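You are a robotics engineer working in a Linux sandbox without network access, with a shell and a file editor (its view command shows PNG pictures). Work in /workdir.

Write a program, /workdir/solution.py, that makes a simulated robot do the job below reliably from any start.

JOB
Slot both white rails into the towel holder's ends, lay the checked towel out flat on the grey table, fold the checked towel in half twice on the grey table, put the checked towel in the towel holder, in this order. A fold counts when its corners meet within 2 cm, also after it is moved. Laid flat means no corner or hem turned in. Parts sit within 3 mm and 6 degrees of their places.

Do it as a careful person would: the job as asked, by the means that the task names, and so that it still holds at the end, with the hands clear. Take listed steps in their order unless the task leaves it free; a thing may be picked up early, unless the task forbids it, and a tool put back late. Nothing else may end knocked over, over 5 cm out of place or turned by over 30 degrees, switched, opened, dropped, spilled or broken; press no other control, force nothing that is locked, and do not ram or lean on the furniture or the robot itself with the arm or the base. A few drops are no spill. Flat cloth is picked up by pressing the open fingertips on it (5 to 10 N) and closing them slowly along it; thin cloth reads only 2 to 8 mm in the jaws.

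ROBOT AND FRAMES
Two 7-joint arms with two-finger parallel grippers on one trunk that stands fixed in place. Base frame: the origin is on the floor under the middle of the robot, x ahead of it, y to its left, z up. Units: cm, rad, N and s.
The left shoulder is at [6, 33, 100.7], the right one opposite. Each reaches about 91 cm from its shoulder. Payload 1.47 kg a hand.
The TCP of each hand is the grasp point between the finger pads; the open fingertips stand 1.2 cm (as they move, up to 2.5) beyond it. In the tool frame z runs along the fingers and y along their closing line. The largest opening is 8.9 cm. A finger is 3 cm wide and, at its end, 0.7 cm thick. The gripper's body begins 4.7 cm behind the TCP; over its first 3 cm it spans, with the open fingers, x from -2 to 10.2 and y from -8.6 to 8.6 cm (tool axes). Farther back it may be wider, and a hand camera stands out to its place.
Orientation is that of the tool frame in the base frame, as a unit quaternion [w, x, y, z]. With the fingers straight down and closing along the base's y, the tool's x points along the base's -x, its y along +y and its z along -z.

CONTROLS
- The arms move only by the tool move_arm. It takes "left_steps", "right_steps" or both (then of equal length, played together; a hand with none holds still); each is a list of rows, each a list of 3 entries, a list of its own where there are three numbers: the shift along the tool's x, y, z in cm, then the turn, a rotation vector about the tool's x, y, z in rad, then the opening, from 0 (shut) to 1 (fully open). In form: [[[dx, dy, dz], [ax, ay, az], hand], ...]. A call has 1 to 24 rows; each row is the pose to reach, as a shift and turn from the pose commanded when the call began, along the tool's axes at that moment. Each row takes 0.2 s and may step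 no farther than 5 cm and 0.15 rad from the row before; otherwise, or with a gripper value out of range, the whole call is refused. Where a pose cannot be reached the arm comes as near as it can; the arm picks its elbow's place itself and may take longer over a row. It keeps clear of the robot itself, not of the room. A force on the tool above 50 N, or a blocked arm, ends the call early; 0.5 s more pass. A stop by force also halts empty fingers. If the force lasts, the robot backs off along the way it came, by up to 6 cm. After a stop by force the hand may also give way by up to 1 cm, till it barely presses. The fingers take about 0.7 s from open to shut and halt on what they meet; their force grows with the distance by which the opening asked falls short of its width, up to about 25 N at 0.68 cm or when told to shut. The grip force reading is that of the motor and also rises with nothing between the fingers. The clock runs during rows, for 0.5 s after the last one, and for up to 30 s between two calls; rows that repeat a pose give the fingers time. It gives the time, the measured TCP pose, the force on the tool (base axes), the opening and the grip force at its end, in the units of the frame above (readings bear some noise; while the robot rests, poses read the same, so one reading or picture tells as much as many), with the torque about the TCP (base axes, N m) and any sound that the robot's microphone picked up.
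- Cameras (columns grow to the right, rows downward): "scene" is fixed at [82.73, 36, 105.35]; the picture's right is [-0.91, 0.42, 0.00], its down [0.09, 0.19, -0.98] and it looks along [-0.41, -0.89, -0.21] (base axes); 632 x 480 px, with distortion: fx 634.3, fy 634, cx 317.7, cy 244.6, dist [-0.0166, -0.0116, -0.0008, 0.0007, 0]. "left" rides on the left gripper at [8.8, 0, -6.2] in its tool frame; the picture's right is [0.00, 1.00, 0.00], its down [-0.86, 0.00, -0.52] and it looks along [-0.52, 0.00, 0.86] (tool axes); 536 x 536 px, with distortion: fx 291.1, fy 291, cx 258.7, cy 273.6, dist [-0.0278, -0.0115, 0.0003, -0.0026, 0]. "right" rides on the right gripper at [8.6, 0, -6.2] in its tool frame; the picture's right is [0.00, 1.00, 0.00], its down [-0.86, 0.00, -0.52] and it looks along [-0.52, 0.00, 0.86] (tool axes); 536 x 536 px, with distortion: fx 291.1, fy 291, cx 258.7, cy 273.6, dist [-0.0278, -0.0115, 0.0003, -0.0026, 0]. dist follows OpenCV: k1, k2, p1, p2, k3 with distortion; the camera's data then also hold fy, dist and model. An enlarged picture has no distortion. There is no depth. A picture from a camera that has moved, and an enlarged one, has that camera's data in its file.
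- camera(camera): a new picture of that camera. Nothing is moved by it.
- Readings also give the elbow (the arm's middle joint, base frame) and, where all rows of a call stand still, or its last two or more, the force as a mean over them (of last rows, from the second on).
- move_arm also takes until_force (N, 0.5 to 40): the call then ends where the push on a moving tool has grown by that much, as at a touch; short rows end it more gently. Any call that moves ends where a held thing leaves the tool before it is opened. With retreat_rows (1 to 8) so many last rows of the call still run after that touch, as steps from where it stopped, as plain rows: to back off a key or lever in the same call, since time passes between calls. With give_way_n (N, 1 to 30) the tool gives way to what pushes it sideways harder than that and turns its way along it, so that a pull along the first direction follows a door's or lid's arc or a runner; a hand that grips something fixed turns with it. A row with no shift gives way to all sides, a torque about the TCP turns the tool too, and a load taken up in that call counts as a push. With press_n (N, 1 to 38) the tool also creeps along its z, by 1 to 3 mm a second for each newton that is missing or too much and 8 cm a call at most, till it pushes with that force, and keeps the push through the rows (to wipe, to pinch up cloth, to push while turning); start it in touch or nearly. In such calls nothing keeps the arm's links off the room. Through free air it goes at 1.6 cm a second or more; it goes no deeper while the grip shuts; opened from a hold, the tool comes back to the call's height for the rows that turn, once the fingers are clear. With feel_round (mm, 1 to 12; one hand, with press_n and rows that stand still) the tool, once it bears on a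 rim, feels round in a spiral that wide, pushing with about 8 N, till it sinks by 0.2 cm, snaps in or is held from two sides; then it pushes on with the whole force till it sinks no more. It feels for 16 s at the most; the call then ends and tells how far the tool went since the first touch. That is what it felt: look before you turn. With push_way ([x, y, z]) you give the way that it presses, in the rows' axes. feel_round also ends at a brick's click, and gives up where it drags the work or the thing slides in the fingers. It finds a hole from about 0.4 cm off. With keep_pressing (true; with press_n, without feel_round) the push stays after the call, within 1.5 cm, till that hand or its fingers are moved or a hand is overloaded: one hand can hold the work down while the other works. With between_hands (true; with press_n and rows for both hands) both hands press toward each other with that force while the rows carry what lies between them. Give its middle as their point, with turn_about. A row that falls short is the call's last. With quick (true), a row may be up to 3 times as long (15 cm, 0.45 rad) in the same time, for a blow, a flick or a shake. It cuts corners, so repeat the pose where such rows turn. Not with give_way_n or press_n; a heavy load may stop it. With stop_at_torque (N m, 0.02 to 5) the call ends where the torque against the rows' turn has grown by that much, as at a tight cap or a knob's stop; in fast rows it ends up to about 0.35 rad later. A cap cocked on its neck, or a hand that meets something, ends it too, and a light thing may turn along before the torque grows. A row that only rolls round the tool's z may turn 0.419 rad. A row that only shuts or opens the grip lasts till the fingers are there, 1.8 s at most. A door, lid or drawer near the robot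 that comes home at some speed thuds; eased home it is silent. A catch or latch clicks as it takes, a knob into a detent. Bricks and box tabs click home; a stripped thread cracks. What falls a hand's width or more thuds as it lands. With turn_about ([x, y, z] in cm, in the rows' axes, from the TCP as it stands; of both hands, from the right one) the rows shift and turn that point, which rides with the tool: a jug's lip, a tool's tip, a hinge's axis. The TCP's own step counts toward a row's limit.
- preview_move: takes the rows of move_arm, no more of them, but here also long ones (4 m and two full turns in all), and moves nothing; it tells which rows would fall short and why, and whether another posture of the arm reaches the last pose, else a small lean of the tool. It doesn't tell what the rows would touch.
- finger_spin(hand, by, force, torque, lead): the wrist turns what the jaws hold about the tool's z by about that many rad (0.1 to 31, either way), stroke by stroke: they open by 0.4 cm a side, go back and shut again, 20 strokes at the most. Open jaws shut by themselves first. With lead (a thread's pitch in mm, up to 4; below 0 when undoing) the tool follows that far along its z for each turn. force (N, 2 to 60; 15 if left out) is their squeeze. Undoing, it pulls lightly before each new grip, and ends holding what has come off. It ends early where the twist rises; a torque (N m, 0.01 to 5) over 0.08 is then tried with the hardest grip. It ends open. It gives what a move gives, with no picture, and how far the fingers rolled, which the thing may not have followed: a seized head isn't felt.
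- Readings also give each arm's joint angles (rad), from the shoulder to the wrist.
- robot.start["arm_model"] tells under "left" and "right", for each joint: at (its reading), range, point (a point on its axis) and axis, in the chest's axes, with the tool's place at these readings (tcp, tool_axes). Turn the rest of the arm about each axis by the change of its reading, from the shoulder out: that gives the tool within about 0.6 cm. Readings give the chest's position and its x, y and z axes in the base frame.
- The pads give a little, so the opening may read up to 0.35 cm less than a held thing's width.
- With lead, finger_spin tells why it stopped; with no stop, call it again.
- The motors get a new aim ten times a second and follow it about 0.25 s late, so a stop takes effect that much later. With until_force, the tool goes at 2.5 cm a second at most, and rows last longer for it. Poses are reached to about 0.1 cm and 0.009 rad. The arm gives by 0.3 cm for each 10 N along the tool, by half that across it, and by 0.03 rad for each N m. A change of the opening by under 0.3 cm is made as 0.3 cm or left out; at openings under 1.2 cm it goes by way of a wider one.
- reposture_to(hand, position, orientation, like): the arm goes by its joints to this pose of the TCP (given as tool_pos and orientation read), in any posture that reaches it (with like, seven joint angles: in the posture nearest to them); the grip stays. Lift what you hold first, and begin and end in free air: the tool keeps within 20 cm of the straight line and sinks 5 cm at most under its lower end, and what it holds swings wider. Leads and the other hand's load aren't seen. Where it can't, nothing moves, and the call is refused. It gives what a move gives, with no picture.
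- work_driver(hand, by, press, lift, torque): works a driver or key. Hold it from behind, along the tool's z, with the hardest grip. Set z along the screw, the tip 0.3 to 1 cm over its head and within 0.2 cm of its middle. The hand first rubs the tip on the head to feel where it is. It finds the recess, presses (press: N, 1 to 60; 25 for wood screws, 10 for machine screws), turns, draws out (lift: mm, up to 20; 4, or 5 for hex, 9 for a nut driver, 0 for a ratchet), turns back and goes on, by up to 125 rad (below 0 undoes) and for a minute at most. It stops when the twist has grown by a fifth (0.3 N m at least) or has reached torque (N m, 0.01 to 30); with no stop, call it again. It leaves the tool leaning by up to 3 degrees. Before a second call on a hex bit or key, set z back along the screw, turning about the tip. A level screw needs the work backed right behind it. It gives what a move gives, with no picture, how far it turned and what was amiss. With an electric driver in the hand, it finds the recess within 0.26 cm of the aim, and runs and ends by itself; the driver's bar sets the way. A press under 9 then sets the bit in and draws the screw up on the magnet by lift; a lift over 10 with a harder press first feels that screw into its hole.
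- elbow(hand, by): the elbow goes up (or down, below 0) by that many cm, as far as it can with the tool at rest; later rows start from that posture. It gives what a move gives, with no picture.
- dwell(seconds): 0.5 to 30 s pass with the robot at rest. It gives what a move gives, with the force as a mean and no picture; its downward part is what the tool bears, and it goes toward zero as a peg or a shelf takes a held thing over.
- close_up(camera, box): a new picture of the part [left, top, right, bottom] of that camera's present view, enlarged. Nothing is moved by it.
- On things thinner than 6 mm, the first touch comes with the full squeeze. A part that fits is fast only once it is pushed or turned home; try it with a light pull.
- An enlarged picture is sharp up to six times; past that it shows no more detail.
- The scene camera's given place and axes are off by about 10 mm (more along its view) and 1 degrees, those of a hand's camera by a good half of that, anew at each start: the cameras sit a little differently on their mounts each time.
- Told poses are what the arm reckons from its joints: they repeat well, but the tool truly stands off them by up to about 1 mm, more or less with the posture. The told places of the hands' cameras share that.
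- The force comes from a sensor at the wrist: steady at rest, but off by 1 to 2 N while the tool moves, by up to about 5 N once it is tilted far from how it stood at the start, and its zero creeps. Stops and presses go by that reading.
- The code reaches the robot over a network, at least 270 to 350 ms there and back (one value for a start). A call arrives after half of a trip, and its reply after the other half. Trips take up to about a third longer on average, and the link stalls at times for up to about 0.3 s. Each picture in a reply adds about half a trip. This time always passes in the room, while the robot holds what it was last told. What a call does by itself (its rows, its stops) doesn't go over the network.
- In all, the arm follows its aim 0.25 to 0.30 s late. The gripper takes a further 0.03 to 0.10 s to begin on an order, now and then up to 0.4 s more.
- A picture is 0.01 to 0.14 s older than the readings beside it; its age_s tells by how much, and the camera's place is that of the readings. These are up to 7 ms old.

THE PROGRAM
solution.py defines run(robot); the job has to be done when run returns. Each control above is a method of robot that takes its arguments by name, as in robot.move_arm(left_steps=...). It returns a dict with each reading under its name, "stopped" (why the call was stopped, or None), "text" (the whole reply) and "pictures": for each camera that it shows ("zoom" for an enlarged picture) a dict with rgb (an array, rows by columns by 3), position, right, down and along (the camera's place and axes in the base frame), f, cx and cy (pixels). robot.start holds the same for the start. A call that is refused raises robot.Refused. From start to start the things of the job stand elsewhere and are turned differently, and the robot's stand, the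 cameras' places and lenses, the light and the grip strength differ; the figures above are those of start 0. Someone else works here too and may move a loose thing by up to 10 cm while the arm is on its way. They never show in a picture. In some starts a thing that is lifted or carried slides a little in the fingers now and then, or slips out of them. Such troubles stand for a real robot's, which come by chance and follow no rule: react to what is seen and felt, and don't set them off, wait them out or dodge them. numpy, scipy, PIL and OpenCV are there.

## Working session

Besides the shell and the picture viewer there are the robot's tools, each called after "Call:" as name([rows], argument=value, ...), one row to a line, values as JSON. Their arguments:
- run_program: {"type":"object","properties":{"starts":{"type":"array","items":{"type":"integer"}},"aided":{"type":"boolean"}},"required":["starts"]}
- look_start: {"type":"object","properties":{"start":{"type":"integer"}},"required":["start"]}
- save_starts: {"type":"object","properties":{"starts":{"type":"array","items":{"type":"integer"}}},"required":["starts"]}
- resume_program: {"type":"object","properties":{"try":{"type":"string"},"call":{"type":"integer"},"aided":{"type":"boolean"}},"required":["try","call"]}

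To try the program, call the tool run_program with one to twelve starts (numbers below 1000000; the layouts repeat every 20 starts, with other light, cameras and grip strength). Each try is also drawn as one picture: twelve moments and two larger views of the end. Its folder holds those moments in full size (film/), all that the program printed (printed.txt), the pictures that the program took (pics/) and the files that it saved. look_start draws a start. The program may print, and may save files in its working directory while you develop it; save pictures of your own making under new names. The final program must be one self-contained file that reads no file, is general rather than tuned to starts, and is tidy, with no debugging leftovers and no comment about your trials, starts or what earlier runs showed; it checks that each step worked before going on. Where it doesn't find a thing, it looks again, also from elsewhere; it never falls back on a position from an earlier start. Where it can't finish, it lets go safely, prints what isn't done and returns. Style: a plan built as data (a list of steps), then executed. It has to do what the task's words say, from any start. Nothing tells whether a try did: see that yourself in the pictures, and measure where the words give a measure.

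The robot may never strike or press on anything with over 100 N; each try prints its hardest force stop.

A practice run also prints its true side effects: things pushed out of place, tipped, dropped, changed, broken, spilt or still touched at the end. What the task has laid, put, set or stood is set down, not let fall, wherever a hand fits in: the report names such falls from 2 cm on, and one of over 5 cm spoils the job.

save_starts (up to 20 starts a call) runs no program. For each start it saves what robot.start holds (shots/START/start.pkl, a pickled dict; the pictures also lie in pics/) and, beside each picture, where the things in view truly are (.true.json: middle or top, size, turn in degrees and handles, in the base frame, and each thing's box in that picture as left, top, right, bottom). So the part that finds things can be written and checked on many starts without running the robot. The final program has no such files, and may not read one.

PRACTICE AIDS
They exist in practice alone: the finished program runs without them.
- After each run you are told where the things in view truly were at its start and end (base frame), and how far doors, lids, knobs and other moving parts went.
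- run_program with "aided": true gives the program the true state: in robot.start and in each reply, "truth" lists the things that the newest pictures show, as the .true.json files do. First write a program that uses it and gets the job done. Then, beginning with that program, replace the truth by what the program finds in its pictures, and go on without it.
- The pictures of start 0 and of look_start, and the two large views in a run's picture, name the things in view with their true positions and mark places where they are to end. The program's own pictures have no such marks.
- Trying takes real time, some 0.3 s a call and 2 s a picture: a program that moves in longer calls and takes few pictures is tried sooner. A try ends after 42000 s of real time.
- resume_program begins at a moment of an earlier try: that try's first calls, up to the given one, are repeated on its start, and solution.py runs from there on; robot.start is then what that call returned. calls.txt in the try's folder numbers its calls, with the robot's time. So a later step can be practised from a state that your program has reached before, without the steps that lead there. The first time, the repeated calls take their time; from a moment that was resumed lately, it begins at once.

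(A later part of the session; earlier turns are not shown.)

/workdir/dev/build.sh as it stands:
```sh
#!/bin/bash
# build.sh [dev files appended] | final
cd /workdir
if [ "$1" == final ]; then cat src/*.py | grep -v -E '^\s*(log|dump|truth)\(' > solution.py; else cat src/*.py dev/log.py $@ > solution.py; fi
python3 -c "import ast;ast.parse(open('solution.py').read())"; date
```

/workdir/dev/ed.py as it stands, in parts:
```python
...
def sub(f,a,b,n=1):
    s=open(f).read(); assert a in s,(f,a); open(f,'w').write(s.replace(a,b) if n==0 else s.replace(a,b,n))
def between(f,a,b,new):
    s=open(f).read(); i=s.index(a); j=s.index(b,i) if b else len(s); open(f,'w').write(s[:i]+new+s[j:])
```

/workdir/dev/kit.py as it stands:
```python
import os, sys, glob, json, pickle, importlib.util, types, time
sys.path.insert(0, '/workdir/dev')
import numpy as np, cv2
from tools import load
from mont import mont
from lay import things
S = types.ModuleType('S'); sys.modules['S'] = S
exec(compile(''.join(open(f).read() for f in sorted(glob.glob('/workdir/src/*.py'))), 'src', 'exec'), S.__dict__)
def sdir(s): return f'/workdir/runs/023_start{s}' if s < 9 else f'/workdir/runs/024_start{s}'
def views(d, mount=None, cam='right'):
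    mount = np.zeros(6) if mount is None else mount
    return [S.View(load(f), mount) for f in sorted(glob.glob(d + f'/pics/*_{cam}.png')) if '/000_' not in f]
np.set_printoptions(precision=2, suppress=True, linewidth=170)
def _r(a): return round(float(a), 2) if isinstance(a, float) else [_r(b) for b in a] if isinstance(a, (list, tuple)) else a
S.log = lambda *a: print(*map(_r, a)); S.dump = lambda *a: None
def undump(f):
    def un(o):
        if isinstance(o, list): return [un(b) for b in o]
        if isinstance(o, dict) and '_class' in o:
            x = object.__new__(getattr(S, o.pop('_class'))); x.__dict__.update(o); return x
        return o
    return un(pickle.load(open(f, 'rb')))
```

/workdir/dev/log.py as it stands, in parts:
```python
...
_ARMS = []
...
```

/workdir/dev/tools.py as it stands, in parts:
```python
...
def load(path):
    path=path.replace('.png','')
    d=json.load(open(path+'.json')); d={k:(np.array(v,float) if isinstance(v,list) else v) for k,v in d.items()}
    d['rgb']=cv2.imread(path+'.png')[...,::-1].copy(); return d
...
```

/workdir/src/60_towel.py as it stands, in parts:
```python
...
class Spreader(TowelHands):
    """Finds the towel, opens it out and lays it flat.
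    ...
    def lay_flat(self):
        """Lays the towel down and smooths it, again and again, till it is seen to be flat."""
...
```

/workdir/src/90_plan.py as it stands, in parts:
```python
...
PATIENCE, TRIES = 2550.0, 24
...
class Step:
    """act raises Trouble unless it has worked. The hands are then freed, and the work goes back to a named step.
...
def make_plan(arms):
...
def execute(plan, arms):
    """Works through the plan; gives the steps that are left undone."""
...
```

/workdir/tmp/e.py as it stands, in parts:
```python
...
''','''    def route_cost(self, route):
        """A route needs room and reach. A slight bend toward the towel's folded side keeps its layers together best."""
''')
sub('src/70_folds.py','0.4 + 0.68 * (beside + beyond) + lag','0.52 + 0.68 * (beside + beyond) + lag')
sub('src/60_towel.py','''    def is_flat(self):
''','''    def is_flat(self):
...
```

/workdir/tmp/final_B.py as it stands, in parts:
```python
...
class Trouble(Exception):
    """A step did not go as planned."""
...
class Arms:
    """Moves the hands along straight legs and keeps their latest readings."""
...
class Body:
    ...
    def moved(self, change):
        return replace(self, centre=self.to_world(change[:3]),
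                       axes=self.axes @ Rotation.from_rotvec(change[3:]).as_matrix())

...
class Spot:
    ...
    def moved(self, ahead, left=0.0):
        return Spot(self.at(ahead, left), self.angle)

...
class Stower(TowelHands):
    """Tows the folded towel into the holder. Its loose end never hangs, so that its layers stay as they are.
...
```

```bash
cd /workdir; python3 - <<'EOF'
s=open('tmp/e.py').read()
i=s.index("sub('src/60_towel.py'")
s=s[:i].replace("A slight bend toward the towel's folded side","A slight bend round the towel's folded side")
s+='''
sub('src/60_towel.py',"""    def is_flat(self):
""","""    def is_flat(self, slack):
""")
sub('src/60_towel.py',"< [0.65, 0.9] * 2).all()","< [slack, 0.9] * 2).all()")
between('src/60_towel.py',"    def lay_flat(self):","    def string_out",\'\'\'    def lay_flat(self):
        """Lays the towel down and smooths it till it is seen to be flat. Old creases, which no smoothing takes out, may shorten it a little."""
        draws = [self.uncurl, self.smooth]
        remedies = ([self.relay, *draws, *[partial(self.touch_up, draw) for draw in draws], self.turn_over] * 3)[:-1]
        self.ears, used = [], 0
        while not self.is_flat(np.clip(0.35 + used / 6, 0.65, 1.1)) or self.ears:
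            if used == len(remedies):
                raise Trouble("the towel does not come to lie flat")
            with contextlib.suppress(Missed):
                remedies[used]()
            used += 1

\'\'\')
sub('src/90_plan.py',"PATIENCE, TRIES = 2550.0, 24","PATIENCE, FRESH_START, TRIES = 4500.0, 900.0, 24")
sub('src/90_plan.py',"""    Where back_to names several, they take turns from one failure to the next.
""","""    Where back_to names several, they take turns from one failure to the next. A failure later than patience ends the work.
""")
sub('src/90_plan.py',"    back_to: list\\n","    back_to: list\\n    patience: float = PATIENCE\\n")
sub('src/90_plan.py',"Step(stowed, stower.check, clear, [stowed, hang]),","Step(stowed, stower.check, clear, [stowed, hang], PATIENCE - FRESH_START),")
sub('src/90_plan.py','arms.readings["t"] > PATIENCE:','arms.readings["t"] > step.patience:')
'''
open('tmp/e.py','w').write(s)
EOF
PYTHONPATH=dev python3 tmp/e.py
cat > dev/h33.py <<'EOF'
_begin = begin
def begin(step):
    t = _ARMS[0].readings['t']
    if t > 600 and ('a corner' in step.name or 'rail' in step.name): raise SystemError('time')
    if t > 650 and 'flat' in step.name or t > 850 and 'lies folded' not in step.name: raise SystemError('time')
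    _begin(step)
_is_flat = Spreader.is_flat
def is_flat(self, slack):
    if self.arms.readings['t'] > 780: raise SystemError('time')
    return _is_flat(self, slack)
Spreader.is_flat = is_flat
def run(robot):
    arms = Arms(robot)
    plan = make_plan(arms)
    try:
        print([s.name for s in execute(plan, arms)])
    except SystemError as e: print(e)
EOF
bash dev/build.sh dev/h33.py; cd dev; cat mock.py | head -80; cat all.txt
```

```text
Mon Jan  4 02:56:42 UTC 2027
"""Kinematics-only dry run of the towel steps: python3 mock.py RUN..."""
from kit import *
from scipy.spatial.transform import Rotation as R
from dataclasses import replace
import math
S.shot=S.peek=S.truth=lambda *a:None; S.keep=lambda *a:None
S.Arms.force=lambda s,h:np.zeros(3)
V='-v' in sys.argv
if not V: S.log=lambda *a:None
class Robot:
    class Refused(Exception): pass
    def __init__(s):
        s.p={'left':np.array([28.,38,108]),'right':np.array([21.,-66,108])}; s.a={h:S.orientation(math.pi) for h in s.p}; s.w={h:8.89 for h in s.p}; s.t=0; s.span=50; s.notes=[]
        s.start=s.reply()
    def reply(s,stopped=None):
        r=dict(t=s.t,stopped=stopped,text='')
        for h in s.p:
            x,y,z,w=R.from_matrix(s.a[h]).as_quat(); aim=S.Aim.of(s.p[h],s.a[h])
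            roll=S.nearest_turn(aim.yaw-S.easy_yaw(h,s.p[h]),0,2*math.pi)*(1 if h=='left' else -1)
            r.update({h+'_tool_pos':s.p[h].tolist(),h+'_orientation':[w,x,y,z],h+'_gripper_width':max(s.w[h],.5),h+'_wrist_force':[0,0,0],h+'_joint angles':S.PLAIN_POSTURE[h][:6]+[roll]})
        return r
    def move_arm(s,quick=False,**k):
        p0={h:s.p[h].copy() for h in s.p}; a0=dict(s.a); n=max(len(k.get(h+'_steps',[])) for h in s.p); assert n<=24
        for i in range(n):
            for h in s.p:
                if h+'_steps' not in k: continue
                d,r,g=k[h+'_steps'][i]; p=p0[h]+a0[h]@d; a=a0[h]@R.from_rotvec(r).as_matrix(); m=3 if quick else 1
                assert np.linalg.norm(p-s.p[h])<=5*m and R.from_matrix(a.T@s.a[h]).magnitude()<=.15*m,('row',i,h,p-s.p[h],R.from_matrix(a.T@s.a[h]).magnitude())
                s.p[h],s.a[h],s.w[h]=p,a,g*8.89
                if S.stretch(h,p,a)>64.9: s.notes.append(f'{h} stretched {p.round()}')
                tw=abs(S.nearest_turn(S.Aim.of(p,a).yaw-S.easy_yaw(h,p),0,2*math.pi))
                if tw>2.5: s.notes.append(f'{h} twist {tw:.1f}')
            s.t+=.2
            if k.get('until_force')==4 and 'left_steps' in k and np.linalg.norm(s.p['left']-s.p['right'])>s.span: return s.reply('force')
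        s.t+=.9
        return s.reply()
    def dwell(s,seconds): s.t+=seconds; return s.reply()
    def preview_move(s,**k): return {'every row is in reach':1}
    def reposture_to(s,**k): return s.reply()
class Fake:
    def __init__(s,spot,l,w): s.spot=spot; s.c=S.rectangle(spot.centre,spot.angle,l,w); s.centre=spot.centre; s.l=l
    def quadrangle(s): return s.c,0
    def hem_toward(s,way): return s.spot.moved(s.l/2)
    def gap_to(s,p): return 0
    def stripes(s,a): return types.SimpleNamespace(offsets=np.zeros(2))
def un(o):
    if isinstance(o,list): return [un(b) for b in o]
    if isinstance(o,dict) and '_class' in o:
        x=object.__new__(getattr(S,o['_class'])); x.__dict__.update({k:un(v) for k,v in o.items() if k!='_class'}); return x
    return o
def corner(p,a): return S.Corner(p,np.array([S.heading(a-math.pi/4),S.heading(a+math.pi/4)]),.3)
PLOTS=[]
for run in [a for a in sys.argv[1:] if a[0]!='-']:
    st=pickle.load(open(sorted(glob.glob(f'/workdir/runs/{run}/state_*'))[-1],'rb'))
    if st[2]['table'] is None: continue
    rb=Robot(); arms=S.Arms(rb); eye=S.Eye(arms); work=S.HolderWork(arms,eye); sp=S.Spreader(arms,eye); fo=S.Folder(arms,sp); so=S.Stower(arms,fo,work)
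    work.holder=sp.holder=un(st[1]['holder']); sp.table=un(st[2]['table']); sp.lane=lane=next(sp.table.spots(*S.LANE))
    print(run,'lane',lane.centre,round(math.degrees(lane.angle)),'edge',sp.table.edge)
    def do(name,f):
        t=rb.t; f()
        if rb.notes or V: print('  ',name,round(rb.t-t),sorted(set(rb.notes))[:3]); rb.notes.clear()
    do('corner',lambda:sp.pinch_corner('left',lambda:[corner(lane.at(5,8),-2.5)],''))
    sp.glance=lambda p,h:types.SimpleNamespace(tip_toward=lambda w:corner(p-[0,3],1.2),corners=lambda:[corner(p+[-2,5],3.1)])
    do('diagonal',sp.take_diagonal)
    old=sp.lay_flaps
    def lf(*s): old(*s); rb.span=26
    sp.lay_flaps=lf
    sp.hem_near='-m' in sys.argv; do('hem',sp.take_hem); do('back',sp.lay_back)
    do('drag',lambda:sp.drag(lane.moved(15),12.5,-8))
    sp.cloth=Fake(lane.moved(sp.farthest(12.5,73)-29),46.5,33.2); do('turn',sp.turn_over); do('relay',sp.relay); do('smooth',lambda:sp.drag(S.Spot(sp.where,lane.angle).moved(22),14,max(4,-lane.locate(sp.where)[0]))); print('   lies at',np.round(lane.locate(sp.where),1),end='')
    sp.cloth=Fake(S.Spot(sp.where,lane.angle),46.5,33.2); arms.go(S.PARKED); sp.cloth.gap_to=lambda p:1; do('flick',(lambda: sp.touch_up(sp.smooth))); arms.go(S.PARKED); print('  near corners',[round(min(math.dist(c,S.SHOULDER[h][:2]) for h in S.HANDS)) for c in sp.cloth.c],end='')
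    do('pinch1',fo.pinch_single); do('fold1',lambda:fo.fold(S.FIRST_FOLD)); print('  L1',fo.packet.centre,round(math.degrees(fo.packet.angle)),end='')
    sp.cloth=Fake(S.Spot(fo.packet.centre,fo.packet.angle+math.pi/2),33.2,23.2); arms.go(S.PARKED)
    do('pinch2',fo.pinch_double); do('fold2',lambda:fo.fold(S.SECOND_FOLD)); print('  L2',fo.packet.centre,round(math.degrees(fo.packet.angle))-90)
    sp.cloth=Fake(fo.packet,23.2,16.6); arms.go(S.PARKED)
    fo.check=lambda o:None; start=fo.packet; do('line',so.line_up); r=so.route; print('   route',round(math.degrees(r.home.angle)),round(r.bend,2),r.gate().centre,'cost',round(so.route_cost(r),1),'room',sp.table.room(S.packet_border(r.gate())).min()); do('scoop',so.scoop); do('tow',so.tow); PLOTS.append((run,work.holder,sp.table,lane,start,r)); arms.holding={'left'}; do('put',sp.put_down); do('park',lambda:S.clear_away(arms))

import maps
ims=[]
for run,holder,table,lane,start,r in PLOTS:
059_start200 059_start201 059_start202 059_start203 056_start164 057_start185 059_start206 059_start207 059_start208 059_start209 057_start190 059_start211 057_start192 059_start213 059_start214 057_start195 056_start177 053_start158 057_start199
```

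```bash
cd /workdir/dev; time python3 mock.py $(cat all.txt) 2>&1 | grep -E "lane|route|line|scoop|tow|Error" | cut -c1-170
```

```text
059_start200 lane [ 58.   -10.17] 4 edge 29.0
   route -3 1.1 [ 77.77 -28.4 ] cost 0.7 room 4.242640687119285
059_start201 lane [ 49.   -16.36] 4 edge 19.0
   route -12 0.85 [ 75.71 -40.54] cost 0.1 room 1.5
059_start202 lane [ 53.   -11.76] -4 edge 24.0
   route 88 0.25 [ 35.35 -15.24] cost 0.5 room 1.5
059_start203 lane [49.   -7.75] -4 edge 19.0
   route 102 0.35 [ 32.79 -15.71] cost 0.3 room 1.0
056_start164 lane [51.   -2.59] 12 edge 19.5
   route -16 0.95 [ 76.82 -32.04] cost 0.3 room 0.5
057_start185 lane [57.   -9.37] -4 edge 29.0
   route -7 1.05 [ 77.33 -21.02] cost 0.5 room 4.242640687119285
059_start206 lane [47.   -5.52] -4 edge 19.0
   route 71 0.65 [42.13 -8.91] cost 0.0 room 4.031128874149275
059_start207 lane [61.   -7.14] -4 edge 34.0
   route 127 -0.35 [ 45.6  -14.71] cost 3.1 room 0.5
059_start208 lane [63.    6.48] -12 edge 34.0
   route 143 -0.85 [44.4   5.65] cost 6.8 room 2.0
059_start209 lane [49.   -7.16] -4 edge 19.0
   route 66 0.65 [ 39.23 -12.22] cost 0.0 room 4.272001872658765
057_start190 lane [ 52.  -13.2] 0 edge 24.0
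   route -12 1.5 [ 79.   -31.67] cost 5.5 room 3.8078865529319543
059_start211 lane [ 58.   -19.48] 4 edge 29.0
   route -2 1.3 [ 77.1  -31.39] cost 1.4 room 4.0
057_start192 lane [57.    3.47] 0 edge 29.0
   route 11 0.85 [73.73 -6.95] cost 0.2 room 3.905124837953327
059_start213 lane [ 45.   -23.31] -4 edge 19.0
   route 81 0.65 [ 35.46 -25.13] cost 0.0 room 4.0
059_start214 lane [54.    3.38] 0 edge 24.0
   route 71 0.65 [43.19 -2.02] cost 0.0 room 4.031128874149275
057_start195 lane [53.   -9.62] 0 edge 24.0
   route 16 1.0 [ 75.78 -21.1 ] cost 0.4 room 3.640054944640259
056_start177 lane [48.   -7.36] 0 edge 19.0
   route 0 1.2 [ 75.09 -15.13] cost 0.9 room 4.031128874149275
053_start158 lane [54.   -8.82] 4 edge 24.0
   route 31 0.65 [ 70.11 -18.24] cost 0.0 room 4.123105625617661
057_start199 lane [54.    1.57] 0 edge 24.0
   route 140 -0.75 [35.13 -4.33] cost 5.9 room 2.0
real	1m27.728s
user	1m14.732s
sys	0m11.962s
```

```bash
cd /workdir/dev; ls y*.py; cat y9.py y10.py 2>/dev/null | head -60; python3 - <<'EOF'
import pickle
Q=pickle.load(open('/workdir/tmp/locs.pkl','rb')); print(Q[0].keys())
import collections
by=collections.defaultdict(list)
for r in Q: by[r['run']].append(r)
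for run,rs in sorted(by.items(),key=lambda x:int(x[0].split('start')[1])%20):
    for a,b in zip(rs,rs[1:]):
        if b['kind']=='c3' and a['kind']!='c3': print(int(run.split('start')[1])%20,run,a['true'],b['true'],[list(map(float,x)) for x in a['q'][1:]],'->',[list(map(float,x)) for x in b['q'][1:]])
EOF
```

```text
y1.py
y10.py
y11.py
y12.py
y13.py
y2.py
y3.py
y4.py
y4b.py
y5.py
y6.py
y7.py
y8.py
y9.py
import pickle, numpy as np, itertools
Q=pickle.load(open('/workdir/tmp/locs.pkl','rb'))
def sp(q,a,b,c):
    q=q+np.array([[0,0,0],[0,a,0],[b,a+c,0],[b,c,0]]); return np.linalg.norm(q[:,:,None]-q[:,None],axis=3).max((1,2))
q3=np.array([r['q'] for r in Q if r['kind']=='c3' and r['true']<3.5 and r['q'][1,0]>0]); q2=np.array([r['q'] for r in Q if r['kind']=='c2' and r['true']<3.5 and r['q'][1,0]>0])
print(len(q3),len(q2))
for a,b,c in itertools.product((0,.4,.6,.8),(0,.2,.4),(0,-.3)):
    s,t=sp(q3,a,b,c),sp(q2,a,b,c); print(a,b,c,'c3 mean %.2f >2: %d >1.8: %d soft %.2f | c2 mean %.2f >2 %d'%(s.mean(),(s>2).sum(),(s>1.8).sum(),(1/(1+np.exp(-(s-2)/.15))).mean(),t.mean(),(t>2).sum()))
import pickle, numpy as np, glob, re, os
Q=pickle.load(open('/workdir/tmp/locs.pkl','rb')); out=[]
for r in Q:
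    if r['kind']!='c3': continue
    f=f"/workdir/runs/{r['run']}/log.txt"; bend=None; w=''
    if os.path.exists(f):
        L=open(f).read().splitlines(); l=[x for x in L if x.startswith('route')][-1]; bend=float(l.split(']')[1].split()[1]); w=[x.split()[-1] for x in L if x.startswith('scoop [')]
    b=[x for x in Q if x['run']==r['run'] and x['kind']=='sl']
    out.append((9 if bend is None else bend,r['run'],int(r['run'][-3:])%20,r['true'],w,'  '.join('(%4.1f %4.1f)'%tuple(x[:2]) for x in (r['q']-(b[-1]['q'] if b else np.array([[0,0,0],[.67,-.55,0],[.49,0,0],[-.63,.1,0]])))[1:]),'' if b else '*'))
for o in sorted(out): print(*o)
dict_keys(['k', 'run', 'kind', 'true', 'q', 'ok', 'est', 'proud', 't', 'm'])
0 091_start300 1.4 1.6 [[0.5704711482258527, -0.8273830243858501, -0.6999999999999886], [0.39855974283376683, 0.10559418256838665, -0.7999999999999972], [-0.4951405043758025, 0.06954049846298871, -1.0]] -> [[0.6202812737711492, -0.11171216426408428, -0.9000000000000057], [0.6327809882861882, 0.5955341497198364, -1.2999999999999972], [0.09935619994111498, 0.8206030759449804, -1.2999999999999972]]
0 094_start320 2.8 2.8 [[0.991525122816402, -1.0514761777182091, 0.09999999999999432], [1.976742763420146, -1.2086420085121286, -0.9000000000000057], [-0.6255231616995048, -0.10323773197756933, -0.9000000000000057]] -> [[1.573298953033476, -0.9303000010259665, 0.0], [2.2643368015524055, -1.243568505987054, -1.0], [-0.09996291850466693, 0.001901102771456456, -1.0]]
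1 094_start321 1.7 13.3 [[0.6723783863444913, -0.4235147702226801, -0.09999999999999432], [0.05968238348852295, -0.2755805010695195, -0.19999999999998863], [-0.6126960028559683, 0.1479342691531607, -1.0]] -> [[-8.675851132124826, -9.967715483027577, -1.0], [-0.9954102040525928, 0.6927074356860743, -1.2999999999999972], [-0.29754861999562837, -0.03406923180444382, -0.29999999999999716]]
1 105_start341 2.1 2.1 [[0.43312127500314035, -0.42278092894311936, 0.10000000000000853], [0.508913455081536, 0.38063264728678614, -0.8999999999999915], [-0.9813603489790782, 0.6808588188542796, -1.0]] -> [[0.4863390812928474, -0.28409680823357547, 0.0], [0.7030700062415856, 0.0828065383003388, -1.0999999999999943], [-0.6114599543377796, 1.1796991940236794, -1.0]]
2 094_start322 6.0 5.9 [[-2.2815276778334135, -4.612392970958153, -0.09999999999999432], [2.0378302136473603, -0.5659632277898752, -0.4000000000000057], [-0.897841854290554, 0.5781536496047467, -0.4000000000000057]] -> [[-2.72652249126246, -3.276896277547801, 0.10000000000000853], [0.989682486361235, 0.7272799320657447, -0.19999999999998863], [-2.032590019562134, 2.5383767221927687, -0.19999999999998863]]
2 105_start342 1.0 2.0 [[0.3407083771190245, -0.41533447761865666, -0.20000000000000284], [0.32164209159367796, 0.31233147490775137, -0.29999999999999716], [-0.3107271552320061, 0.3200844417732309, -0.5]] -> [[0.3768512917491327, -0.3846857209554459, -0.19999999999998863], [0.5384629646567911, 0.007591817504238124, -0.3999999999999915], [-0.8151649586383813, 1.1770752270811327, -0.19999999999998863]]
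3 091_start303 1.4 1.4 [[0.7937095947848941, -0.5791616670492694, -0.19999999999998863], [0.31444544249035056, 0.03513612351649542, -0.3999999999999915], [-0.39076025995166996, 0.08354612818729162, -0.5]] -> [[0.6080117324305548, 0.021232767244403594, -0.30000000000001137], [0.4368004187669564, 0.24551538018095254, -0.4000000000000057], [-0.4866688577222853, 0.8711565833965051, -0.5]]
3 094_start323 1.4 2.8 [[0.7244027262799269, -0.44584898056973676, -0.20000000000000284], [0.21590209642831268, 0.06039081454166503, -0.29999999999999716], [-0.607933243732555, 0.015231053156831653, -0.4000000000000057]] -> [[0.34082642990580314, 0.2543704043975544, -0.3999999999999915], [0.058771328130558104, 0.39595282137149795, -0.3999999999999915], [-1.4719381301618504, 2.3343175819867694, -0.29999999999999716]]
3 105_start343 1.2 1.5 [[0.533821475422722, -0.7805133971621, -0.5], [0.32680497617277077, -0.2530324619096641, -0.7000000000000028], [-0.5663819300183894, -0.29586448477588656, -0.8000000000000114]] -> [[0.5701393655748784, -0.6891597085015055, -0.5], [0.5594854487351265, -0.46580686196497684, -0.7000000000000028], [-0.5084225293239635, 0.3339259374110026, -0.7999999999999972]]
4 102_start324 1.5 3.3 [[0.46688766223145284, -0.3722101055343507, -0.30000000000001137], [0.28126180376810395, 0.03280770906109512, -0.7000000000000028], [-0.6853331744874087, 0.41784126859286685, -0.8000000000000114]] -> [[0.2201332111960241, -0.037120645399484224, -0.5], [-0.7405074686524903, 1.4423203751885723, -0.6999999999999886], [-2.298710198899947, 2.1139409380025995, -0.5999999999999943]]
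4 105_start344 1.2 1.1 [[0.6176529459188121, -0.5084337109179662, -0.5], [0.23161985471955493, -0.1906626415942376, -0.5999999999999943], [-0.5493909240432835, -0.1953704496050197, -0.7000000000000028]] -> [[0.5857206858631057, -0.25579878420652563, -0.5999999999999943], [0.43786738686640425, -0.08878838745411219, -0.6999999999999886], [-0.1535458091204342, 0.5792531995555547, -0.6999999999999886]]
5 105_start345 1.5 1.4 [[0.6287375885044476, -0.5367155326972475, -0.6000000000000085], [0.24379867930489885, 0.17360575221352764, -0.6000000000000085], [-0.63943369999209, 0.03688343006391744, -0.8000000000000114]] -> [[0.7486117305093333, -0.2992999781888136, -0.8000000000000114], [0.4675187074180249, 0.26725691424952935, -0.9000000000000057], [-0.3662950992698402, 0.45368259857624715, -1.0]]
6 091_start306 1.0 1.4 [[0.4115248358291748, -0.6026003228945156, -0.29999999999999716], [0.22138444837605697, -0.032573587041472646, -0.4000000000000057], [-0.3162316402763186, 0.001358152574456456, -0.6000000000000085]] -> [[0.5384860012808658, -0.005729434923413795, -0.3999999999999915], [0.4661877372846849, 0.1807456599904562, -0.5999999999999943], [-0.49087799943593574, 0.989463890028219, -0.6999999999999886]]
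6 111_start366 1.2 1.1 [[0.7894090372271626, -0.4802336556571311, -0.7999999999999972], [0.4111778461929767, 0.028554664012142184, -0.8999999999999915], [-0.3162307604600755, 0.00235971343068328, -1.0]] -> [[0.6220382797389783, -0.512901919024857, -0.7000000000000028], [0.5511871941367197, -0.3258721789593195, -0.8999999999999915], [-0.1997914984361478, 0.24511906729717273, -0.8999999999999915]]
7 102_start327 1.6 2.0 [[0.7706737257992811, -0.5688558062092629, -0.20000000000000284], [0.764153398335598, -0.25256484418821157, -0.4000000000000057], [-0.6917801785227264, -0.19020350885553916, -0.6000000000000085]] -> [[0.691391995241853, -0.2385911211170169, -0.20000000000000284], [0.6086891395427446, -0.1811209485589919, -0.4000000000000057], [-1.1313731267624407, 0.6652621998597359, -0.5]]
7 105_start347 2.0 1.8 [[0.7117423500024843, -0.7333248017458894, -0.29999999999999716], [0.5731756060069274, -0.1690079766587411, -0.6000000000000085], [-0.9552926766782097, 0.2816799610979011, -0.5]] -> [[0.7248353611225892, -0.5334919861312777, -0.29999999999999716], [0.9026660231663458, -0.2918801990904183, -0.5999999999999943], [-0.7841122484705039, 0.45295472378431845, -0.5]]
7 111_start367 1.5 1.4 [[0.8688087084640972, -0.5876930445395635, -0.20000000000000284], [0.31614203806564634, 0.004851497800430595, -0.6000000000000085], [-0.41178597610043155, 0.025313689101581903, -0.6000000000000085]] -> [[0.6637040721395274, -0.10082705544607352, -0.20000000000000284], [0.39297941225391986, 0.21150886204814087, -0.5], [-0.541449319771215, 0.6246718349884288, -0.5]]
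10 102_start330 3.6 2.7 [[1.1056507747966822, -0.16050467411513658, -0.4000000000000057], [0.8863316306506899, 0.12458104642151752, -0.6000000000000085], [-2.379600293497734, -1.101688759545433, -0.7000000000000028]] -> [[0.7280096084516452, 0.0014177454239845677, -0.30000000000001137], [0.741130390785602, 0.31737319334495667, -0.30000000000001137], [-1.8010517203401548, 0.8343936125473164, -0.20000000000000284]]
10 111_start370 1.4 1.9 [[0.6989117546822268, -0.4306994786844578, -0.09999999999999432], [0.4732123132996529, 0.16626377113131233, -0.3999999999999915], [-0.47549373291343155, 0.14993295215480387, -0.5]] -> [[0.6315931236301401, -0.030009785582660903, -0.09999999999999432], [0.5783842570602294, 0.1625165136170346, -0.5], [-0.9940348326563863, 0.9655551959782802, -0.29999999999999716]]
11 091_start311 1.5 1.7 [[0.6960951890078906, -0.7585851882551311, -1.1000000000000085], [0.143883058103073, -0.1711656086686408, -1.1000000000000085], [-0.5601370290209218, -0.2371634641330927, -1.1000000000000085]] -> [[0.9995870381436025, -0.6158680643178334, -1.2000000000000028], [0.8995758253788271, -0.6142804473099118, -1.2999999999999972], [-8.751491736777584e-05, -0.09999864903976483, -1.2999999999999972]]
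12 094_start312 1.6 7.4 [[0.9394356819875777, -0.8470304595518026, -0.7999999999999972], [0.7946692414491413, 0.2202289642500321, -1.0], [-0.2725901823526976, 0.07546252371160225, -1.1000000000000085]] -> [[0.9476819435294672, -1.4359313820333535, -0.7000000000000028], [6.799083505504121, 1.2419595344381515, -2.5999999999999943], [6.368312947275886, 1.514790482396286, -2.0999999999999943]]
12 094_start312 3.0 1.4 [[-0.9165498488270942, 0.39992046036058676, -0.29999999999999716], [-2.4849543375217653, -1.2942186602084471, -1.0], [-0.11032841337965149, 0.3972752713184277, -1.0]] -> [[-1.0430046777953463, 0.3583347725656619, -0.3999999999999915], [-0.6549192425693173, 0.2633553268627411, -1.1999999999999886], [0.1212516278827267, 0.07339643545690305, -1.0999999999999943]]
12 102_start332 1.9 2.5 [[0.43444401401353966, -0.5798450469422544, -0.29999999999999716], [0.4573322538405801, -0.3571837497164583, -0.5999999999999943], [-1.2993278321449093, 0.030779124237848794, -0.5999999999999943]] -> [[0.20902940902328782, -0.29169720703445423, -0.4000000000000057], [0.19384328805182505, 0.20792028587904898, -0.7000000000000028], [-1.9265535139325018, 0.8226152444646867, -0.4000000000000057]]
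13 094_start313 3.2 3.1 [[2.0456776548294444, -1.8513053101199792, -0.7999999999999972], [1.8352518403221914, -0.9716065713090349, -0.9000000000000057], [-0.7691722006943185, -0.3011485799188239, -0.9000000000000057]] -> [[1.8851410944555194, -1.1198316588190915, -0.7999999999999972], [1.7981299535450526, -0.5270437578639315, -0.8999999999999915], [-0.680698822909671, 0.49984433269294554, -0.8999999999999915]]
14 094_start314 1.5 1.5 [[0.681138306065669, -0.7045936794203687, -0.29999999999999716], [0.6661706750335148, -0.0724649395419895, -0.6000000000000085], [-0.5382119061438861, 0.013510041066486622, -0.6000000000000085]] -> [[0.825764391747267, -0.23697328223473757, -0.20000000000000284], [1.1089755909182974, -0.13659551296455658, -0.4000000000000057], [-0.19792591241785074, 0.5654256926381842, -0.5]]
14 102_start334 1.9 2.2 [[1.2880713052321393, -0.7294389880162636, -0.8000000000000114], [1.2612195514838156, -0.31827214112517177, -1.3000000000000114], [-0.4114559325784838, -0.030964901921968907, -1.3000000000000114]] -> [[1.1470691328994633, -0.35508642138021257, -0.7999999999999972], [1.269556318536681, 0.3567708171759973, -1.2999999999999972], [-0.5372921250231018, 0.9596898811351908, -1.1000000000000085]]
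15 094_start315 1.4 3.7 [[0.8216750677889648, -0.5658626599734011, -0.09999999999999432], [0.411130338848043, 0.033297764493635224, -0.3999999999999915], [-0.4111303388480571, -0.033297764493638055, -0.5]] -> [[1.1720242577237732, -0.25388493583485783, -0.09999999999999432], [2.672134099341932, -2.3965721245567297, -0.5], [2.1016411989138004, -2.2217877256249117, -0.3999999999999915]]
16 094_start316 1.2 1.4 [[0.6947751285720993, -0.393136260272102, -0.5], [0.7440026434047085, 0.5001813808978156, -0.7000000000000028], [-0.2605406732145334, 0.14742609760203607, -0.9000000000000057]] -> [[0.8772232789109335, -0.27083589084326043, -0.5999999999999943], [0.8248216642380777, 0.23558092253478904, -0.5999999999999943], [-0.13310151401003084, 0.7137465037636009, -0.6999999999999886]]
17 094_start317 1.2 1.4 [[0.7666972199977045, -0.5420914236884454, -0.6000000000000085], [0.4079970517234882, 0.06370415420731496, -0.6000000000000085], [-0.3155052297312519, -0.02475138912038838, -0.8000000000000114]] -> [[0.9633098903496952, -0.47216250439849056, -0.9000000000000057], [0.6726532063932799, -0.3504610779418391, -1.0], [0.0, 0.0, -1.0]]
18 094_start318 4.6 5.3 [[-1.366208529868143, -3.3467287418284064, -2.799999999999997], [0.8431377850605422, 0.1546113693126227, -2.9000000000000057], [-0.07319243288498731, 0.06961806374011487, -3.1000000000000085]] -> [[-1.6524898385232363, -3.538259082313983, -2.3999999999999915], [0.8003568786883017, -0.1985670333572913, -2.6999999999999886], [-0.5853437091981526, 1.6695426745376012, -2.5]]
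19 094_start319 1.6 4.4 [[0.6312511045750477, -0.5843988731789156, -0.19999999999998863], [0.5465122546906511, 0.3336530465512657, -0.5], [-0.6817665958927264, 0.18760146248054205, -0.5]] -> [[-0.5429734799945753, 2.48680034454871, -0.7000000000000028], [-0.6010843922512845, 3.0477527204086874, -0.7999999999999972], [-2.4256740112861648, 3.4445407256187743, -1.0]]
19 105_start339 1.6 2.0 [[0.51428085093285, -0.6749186664804767, -0.20000000000000284], [0.32407284861126673, 0.15804046568198105, -0.09999999999999432], [-0.7927996782755475, 0.10709187703175187, -0.5]] -> [[0.6159245244668676, -0.3912116287696098, -0.20000000000000284], [0.6393363667565142, 0.03228894592549457, -0.29999999999999716], [-1.0239395583014776, 0.6990750006932537, -0.4000000000000057]]
```

```bash
cd /workdir; cat >> dev/h33.py <<'EOF'
_towing = Stower.towing
def towing(self, spot, *a, **k):
    return _towing(self, spot.moved(0, -2.0 if self.route.bend < 0.45 else 0.0), *a, **k)
Stower.towing = towing
EOF
bash dev/build.sh dev/h33.py
```

```text
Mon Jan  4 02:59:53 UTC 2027
```

Call:
run_program(starts=[402,403,386,387,388,389,390,393,394,396,398,399], aided=true)

```text
start 402: the program ran to its end; ended at 711 s after 237 calls; force stops 0; side effects: none; picture: runs/114_start402/film.png
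truly, at the start (base frame, cm): towel holder middle [44.4, -49.7, 76.5], turned 161.0 degrees; white rail middle [47.8, -50.8, 76.9], turned -109.0 degrees; white rail middle [40.9, -48.6, 76.9], turned -109.0 degrees; checked towel middle [51.0, -15.1, 76.3], its own corners [[41.2, -16.8, 74.1], [47.9, -24.6, 74.9], [64.2, -6.7, 74.1], [45.2, -18.6, 78.7]], 18% lying open; grey table top [63.5, -28.0, 74.0], turned 90.0 degrees; towel holder top [44.4, -49.7, 74.8], turned 161.0 degrees
truly, at the end (base frame, cm): towel holder middle [44.5, -49.6, 76.5], turned 161.0 degrees; white rail middle [49.4, -34.9, 76.9], turned -18.0 degrees; white rail middle [39.6, -64.5, 76.9], turned -19.0 degrees; checked towel middle [45.1, -50.2, 75.3], its own corners [[55.9, -42.2, 76.1], [56.3, -42.0, 75.0], [56.7, -42.6, 75.1], [56.1, -43.3, 76.1]], 25% lying open; grey table top [63.5, -28.0, 74.0], turned 90.0 degrees; towel holder top [44.5, -49.6, 74.8], turned 161.0 degrees
[]

start 403: the program ran to its end; ended at 675 s after 243 calls; force stops 0; side effects: none; picture: runs/114_start403/film.png
truly, at the start (base frame, cm): towel holder middle [49.5, -47.7, 76.5], turned 12.0 degrees; white rail middle [46.0, -48.4, 76.9], turned 102.0 degrees; white rail middle [53.0, -46.9, 76.9], turned 102.0 degrees; checked towel middle [46.0, -10.1, 76.3], its own corners [[36.2, -11.8, 74.1], [42.9, -19.6, 74.9], [59.2, -1.7, 74.1], [40.2, -13.6, 78.7]], 18% lying open; grey table top [58.5, -23.0, 74.0], turned 90.0 degrees; towel holder top [49.5, -47.7, 74.8], turned 12.0 degrees; laundry tub middle [49.3, 24.9, 78.2], turned -104.0 degrees
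truly, at the end (base frame, cm): towel holder middle [49.6, -47.6, 76.5], turned 12.0 degrees; white rail middle [52.8, -62.8, 76.9], turned -168.0 degrees; white rail middle [46.4, -32.4, 76.9], turned -168.0 degrees; checked towel middle [58.0, -9.2, 75.8], its own corners [[72.3, -7.3, 74.1], [48.7, -3.6, 74.1], [51.7, -4.8, 74.1], [73.5, -8.6, 74.9]], 21% lying open; grey table top [58.5, -23.0, 74.0], turned 90.0 degrees; towel holder top [49.6, -47.6, 74.8], turned 12.0 degrees; laundry tub middle [49.3, 24.9, 78.2], turned -104.0 degrees
Could not see that the second fold meets: the towel's corners do not meet.
Could not see that the second fold meets: the towel's corners do not meet.
Could not take the opposite corner: the towel does not hang from a corner.
time

start 386: the program ran to its end; ended at 629 s after 222 calls; force stops 0; side effects: none; picture: runs/114_start386/film.png
truly, at the start (base frame, cm): towel holder middle [47.7, -45.7, 76.5], turned 161.0 degrees; white rail middle [51.1, -46.8, 76.9], turned -109.0 degrees; white rail middle [44.3, -44.5, 76.9], turned -109.0 degrees; checked towel middle [46.0, -10.1, 76.3], its own corners [[36.2, -11.8, 74.1], [42.9, -19.6, 74.9], [59.2, -1.7, 74.1], [40.2, -13.6, 78.7]], 18% lying open; grey table top [58.5, -23.0, 74.0], turned 90.0 degrees; towel holder top [47.7, -45.7, 74.8], turned 161.0 degrees; laundry tub middle [58.3, 28.5, 78.2], turned -64.0 degrees
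truly, at the end (base frame, cm): towel holder middle [47.7, -45.6, 76.5], turned 161.0 degrees; white rail middle [42.6, -60.3, 76.9], turned 161.0 degrees; white rail middle [52.9, -31.0, 76.9], turned 161.0 degrees; checked towel middle [48.2, -44.6, 75.1], its own corners [[58.6, -35.7, 75.4], [58.7, -35.8, 74.9], [59.1, -36.3, 75.0], [59.1, -36.3, 75.1]], 26% lying open; grey table top [58.5, -23.0, 74.0], turned 90.0 degrees; towel holder top [47.7, -45.6, 74.8], turned 161.0 degrees; laundry tub middle [58.3, 28.5, 78.2], turned -64.0 degrees
[]

start 387: the program ran to its end; ended at 649 s after 238 calls; force stops 0; side effects: none; picture: runs/114_start387/film.png
truly, at the start (base frame, cm): towel holder middle [59.2, -48.1, 76.5], turned -143.0 degrees; white rail middle [62.0, -45.9, 76.9], turned -53.0 degrees; white rail middle [56.3, -50.3, 76.9], turned -53.0 degrees; checked towel middle [61.0, -10.2, 76.3], its own corners [[51.2, -11.8, 74.1], [57.9, -19.6, 74.9], [74.2, -1.7, 74.1], [55.2, -13.6, 78.7]], 18% lying open; grey table top [73.5, -23.0, 74.0], turned 90.0 degrees; towel holder top [59.2, -48.1, 74.8], turned -143.0 degrees
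truly, at the end (base frame, cm): towel holder middle [59.0, -47.8, 76.5], turned -143.0 degrees; white rail middle [49.6, -35.4, 76.9], turned 37.0 degrees; white rail middle [68.4, -60.2, 76.9], turned 37.0 degrees; checked towel middle [60.2, -47.5, 75.2], its own corners [[61.5, -34.0, 76.0], [60.2, -33.6, 74.9], [61.8, -33.9, 75.4], [62.0, -34.2, 75.9]], 26% lying open; grey table top [73.5, -23.0, 74.0], turned 90.0 degrees; towel holder top [59.0, -47.8, 74.8], turned -143.0 degrees
Could not see that it lies folded in the holder: the towel's corners do not meet.
Could not see that it lies folded in the holder: the towel's corners do not meet.
time

start 388: the program ran to its end; ended at 875 s after 277 calls; force stops 0; side effects: glass towel is still touched; picture: runs/114_start388/film.png
truly, at the start (base frame, cm): towel holder middle [55.4, -29.6, 76.5], turned -128.0 degrees; white rail middle [57.6, -26.7, 76.9], turned -38.0 degrees; white rail middle [53.2, -32.5, 76.9], turned -38.0 degrees; checked towel middle [61.0, -0.2, 76.3], its own corners [[51.2, -1.8, 74.1], [57.9, -9.6, 74.9], [74.2, 8.3, 74.1], [55.2, -3.6, 78.7]], 18% lying open; grey table top [73.5, -13.0, 74.0], turned 90.0 degrees; towel holder top [55.4, -29.6, 74.8], turned -128.0 degrees
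truly, at the end (base frame, cm): towel holder middle [55.5, -29.6, 76.5], turned -128.0 degrees; white rail middle [43.2, -20.1, 76.9], turned 53.0 degrees; white rail middle [67.8, -39.1, 76.9], turned 52.0 degrees; checked towel middle [52.3, 12.0, 74.7], its own corners [[66.8, 0.3, 74.2], [58.7, 28.8, 74.1], [58.7, 28.9, 74.3], [66.4, 3.7, 75.0]], 43% lying open; grey table top [73.5, -13.0, 74.0], turned 90.0 degrees; towel holder top [55.5, -29.6, 74.8], turned -128.0 degrees; laundry tub middle [87.6, 35.9, 78.2], turned -78.0 degrees
time

start 389: the program ran to its end; ended at 678 s after 236 calls; force stops 0; side effects: none; picture: runs/114_start389/film.png
truly, at the start (base frame, cm): towel holder middle [41.6, -49.0, 76.5], turned -24.0 degrees; white rail middle [38.3, -47.6, 76.9], turned 66.0 degrees; white rail middle [44.9, -50.5, 76.9], turned 66.0 degrees; checked towel middle [46.0, -10.2, 76.3], its own corners [[36.2, -11.8, 74.1], [42.9, -19.6, 74.9], [59.2, -1.7, 74.1], [40.2, -13.6, 78.7]], 18% lying open; grey table top [58.5, -23.0, 74.0], turned 90.0 degrees; towel holder top [41.6, -49.0, 74.8], turned -24.0 degrees; laundry tub middle [59.1, 25.7, 78.2], turned -87.0 degrees
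truly, at the end (base frame, cm): towel holder middle [41.6, -49.0, 76.5], turned -24.0 degrees; white rail middle [35.3, -63.3, 76.9], turned 156.0 degrees; white rail middle [48.0, -34.8, 76.9], turned 156.0 degrees; checked towel middle [42.1, -49.7, 75.3], its own corners [[53.6, -43.3, 76.4], [53.9, -42.7, 75.3], [54.4, -43.6, 75.4], [54.4, -44.2, 76.0]], 26% lying open; grey table top [58.5, -23.0, 74.0], turned 90.0 degrees; towel holder top [41.6, -49.0, 74.8], turned -24.0 degrees
Could not take it by a hem: stopped in row 9 (right hand): the held thing left the tool; the commanded pose is now the measured one.
[]

start 390: the program ran to its end; ended at 667 s after 238 calls; force stops 0; side effects: none; picture: runs/114_start390/film.png
truly, at the start (base frame, cm): towel holder middle [56.8, -55.3, 76.5], turned -102.0 degrees; white rail middle [57.5, -51.8, 76.9], turned -12.0 degrees; white rail middle [56.0, -58.8, 76.9], turned -12.0 degrees; checked towel middle [51.0, -20.1, 76.3], its own corners [[41.2, -21.8, 74.1], [47.9, -29.6, 74.9], [64.2, -11.7, 74.1], [45.2, -23.6, 78.7]], 18% lying open; grey table top [63.5, -33.0, 74.0], turned 90.0 degrees; towel holder top [56.8, -55.3, 74.8], turned -102.0 degrees; laundry tub middle [76.2, 19.5, 78.2], turned -111.0 degrees
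truly, at the end (base frame, cm): towel holder middle [56.8, -55.3, 76.5], turned -102.0 degrees; white rail middle [72.0, -58.4, 76.9], turned -102.0 degrees; white rail middle [41.6, -52.0, 76.9], turned -101.0 degrees; checked towel middle [56.4, -55.1, 75.2], its own corners [[66.3, -64.5, 75.9], [66.9, -63.9, 75.0], [66.0, -64.9, 75.4], [65.6, -65.2, 75.7]], 26% lying open; grey table top [63.5, -33.0, 74.0], turned 90.0 degrees; towel holder top [56.8, -55.3, 74.8], turned -102.0 degrees
Could not take it by a hem: the towel has left the jaws.
Could not see that it lies folded in the holder: the towel's corners do not meet.
Could not see that it lies folded in the holder: the towel's corners do not meet.
time

start 393: the program ran to its end; ended at 806 s after 273 calls; force stops 0; side effects: none; picture: runs/114_start393/film.png
truly, at the start (base frame, cm): towel holder middle [47.0, -60.3, 76.5], turned 171.0 degrees; white rail middle [50.5, -60.9, 76.9], turned -99.0 degrees; white rail middle [43.4, -59.7, 76.9], turned -99.0 degrees; checked towel middle [46.0, -25.2, 76.3], its own corners [[36.2, -26.8, 74.1], [42.9, -34.6, 74.9], [59.2, -16.7, 74.1], [40.2, -28.6, 78.7]], 18% lying open; grey table top [58.5, -38.0, 74.0], turned 90.0 degrees; towel holder top [47.0, -60.3, 74.8], turned 171.0 degrees; laundry tub middle [54.3, 8.7, 78.2], turned -79.0 degrees
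truly, at the end (base frame, cm): towel holder middle [47.0, -60.2, 76.5], turned 170.0 degrees; white rail middle [49.6, -44.9, 76.9], turned -10.0 degrees; white rail middle [44.6, -75.6, 76.9], turned -10.0 degrees; checked towel middle [44.1, -26.3, 74.4], its own corners [[24.0, -39.1, 74.1], [31.4, -6.9, 74.1], [59.3, -12.5, 74.6], [60.5, -42.3, 74.1]], 67% lying open; grey table top [58.5, -38.0, 74.0], turned 90.0 degrees; towel holder top [47.0, -60.2, 74.8], turned 170.0 degrees
Could not lay the towel flat: the towel's far hem does not lie open.
time

start 394: the program ran to its end; ended at 727 s after 235 calls; force stops 0; side effects: none; picture: runs/114_start394/film.png
truly, at the start (base frame, cm): towel holder middle [48.7, -38.6, 76.5], turned -19.0 degrees; white rail middle [45.3, -37.4, 76.9], turned 71.0 degrees; white rail middle [52.1, -39.8, 76.9], turned 71.0 degrees; checked towel middle [51.0, -5.1, 76.3], its own corners [[41.2, -6.8, 74.1], [47.9, -14.6, 74.9], [64.2, 3.3, 74.1], [45.2, -8.6, 78.7]], 18% lying open; grey table top [63.5, -18.0, 74.0], turned 90.0 degrees; towel holder top [48.7, -38.6, 74.8], turned -19.0 degrees
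truly, at the end (base frame, cm): towel holder middle [48.8, -38.6, 76.5], turned -20.0 degrees; white rail middle [54.0, -23.9, 76.9], turned -20.0 degrees; white rail middle [43.5, -53.3, 76.9], turned -20.0 degrees; checked towel middle [55.0, 5.9, 74.9], its own corners [[48.9, -1.3, 74.1], [33.0, 7.7, 74.1], [53.1, 3.7, 74.1], [72.9, -0.2, 74.1]], 43% lying open; grey table top [63.5, -18.0, 74.0], turned 90.0 degrees; towel holder top [48.8, -38.6, 74.8], turned -20.0 degrees
Could not take it by a hem: stopped in row 4 (right hand): the held thing left the tool; the commanded pose is now the measured one.
Could not lay the towel flat: stopped in row 3 (left hand): the held thing left the tool; the commanded pose is now the measured one.
time

start 396: the program ran to its end; ended at 741 s after 268 calls; force stops 0; side effects: none; picture: runs/114_start396/film.png
truly, at the start (base frame, cm): towel holder middle [44.7, -53.3, 76.5], turned 93.0 degrees; white rail middle [44.9, -56.9, 76.9], turned -177.0 degrees; white rail middle [44.5, -49.7, 76.9], turned -177.0 degrees; checked towel middle [46.0, -15.1, 76.3], its own corners [[36.2, -16.8, 74.1], [42.9, -24.6, 74.9], [59.2, -6.7, 74.1], [40.2, -18.6, 78.7]], 18% lying open; grey table top [58.5, -28.0, 74.0], turned 90.0 degrees; towel holder top [44.7, -53.3, 74.8], turned 93.0 degrees; laundry tub middle [63.4, 28.4, 78.2], turned -97.0 degrees
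truly, at the end (base frame, cm): towel holder middle [44.7, -53.3, 76.5], turned 93.0 degrees; white rail middle [29.2, -54.1, 76.9], turned 93.0 degrees; white rail middle [60.3, -52.5, 76.9], turned 93.0 degrees; checked towel middle [45.0, -53.8, 75.2], its own corners [[56.1, -61.9, 75.5], [57.1, -61.3, 75.1], [57.8, -60.1, 74.9], [56.2, -60.6, 75.5]], 27% lying open; grey table top [58.5, -28.0, 74.0], turned 90.0 degrees; towel holder top [44.7, -53.3, 74.8], turned 93.0 degrees
Could not take it by a hem: no corner lies next to the held one.
Could not see that it lies folded in the holder: the towel's corners do not meet.
Could not see that it lies folded in the holder: the towel's corners do not meet.
time

start 398: the program ran to its end; ended at 857 s after 293 calls; force stops 0; side effects: glass towel is still touched; picture: runs/114_start398/film.png
truly, at the start (base frame, cm): towel holder middle [50.9, -49.9, 76.5], turned 121.0 degrees; white rail middle [52.7, -53.0, 76.9], turned -149.0 degrees; white rail middle [49.0, -46.8, 76.9], turned -149.0 degrees; checked towel middle [51.0, -10.1, 76.3], its own corners [[41.2, -11.8, 74.1], [47.9, -19.6, 74.9], [64.2, -1.7, 74.1], [45.2, -13.6, 78.7]], 18% lying open; grey table top [63.5, -23.0, 74.0], turned 90.0 degrees; towel holder top [50.9, -49.9, 74.8], turned 121.0 degrees
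truly, at the end (base frame, cm): towel holder middle [50.9, -50.0, 76.5], turned 121.0 degrees; white rail middle [37.5, -57.9, 76.9], turned 121.0 degrees; white rail middle [64.2, -42.0, 76.9], turned 121.0 degrees; checked towel middle [70.3, -19.6, 74.9], its own corners [[81.1, -11.8, 74.1], [81.1, -12.3, 74.9], [81.8, -12.7, 74.2], [81.6, -12.5, 74.1]], 23% lying open; grey table top [63.5, -23.0, 74.0], turned 90.0 degrees; towel holder top [50.9, -50.0, 74.8], turned 121.0 degrees
Could not take it by a hem: no corner lies next to the held one.
Could not lay the towel flat: the towel's far hem does not lie open.
time

start 399: the program ran to its end; ended at 844 s after 286 calls; force stops 0; side effects: none; picture: runs/114_start399/film.png
truly, at the start (base frame, cm): towel holder middle [47.1, -39.7, 76.5], turned -130.0 degrees; white rail middle [49.5, -36.9, 76.9], turned -40.0 degrees; white rail middle [44.8, -42.4, 76.9], turned -40.0 degrees; checked towel middle [51.0, -5.1, 76.3], its own corners [[41.2, -6.8, 74.1], [47.9, -14.6, 74.9], [64.2, 3.3, 74.1], [45.2, -8.6, 78.7]], 18% lying open; grey table top [63.5, -18.0, 74.0], turned 90.0 degrees; towel holder top [47.1, -39.7, 74.8], turned -130.0 degrees
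truly, at the end (base frame, cm): towel holder middle [46.8, -40.1, 76.5], turned -129.0 degrees; white rail middle [34.8, -30.3, 76.9], turned 51.0 degrees; white rail middle [58.9, -49.9, 76.9], turned 51.0 degrees; checked towel middle [55.2, -2.2, 74.4], its own corners [[64.7, 7.5, 76.6], [62.9, 4.8, 74.9], [63.0, 9.1, 74.1], [62.8, 8.7, 75.5]], 27% lying open; grey table top [63.5, -18.0, 74.0], turned 90.0 degrees; towel holder top [46.8, -40.1, 74.8], turned -129.0 degrees; laundry tub middle [58.5, 35.0, 78.2], turned -79.0 degrees
Could not see that the second fold meets: the towel's corners do not meet.
Could not see that the second fold meets: the towel's corners do not meet.
time
```

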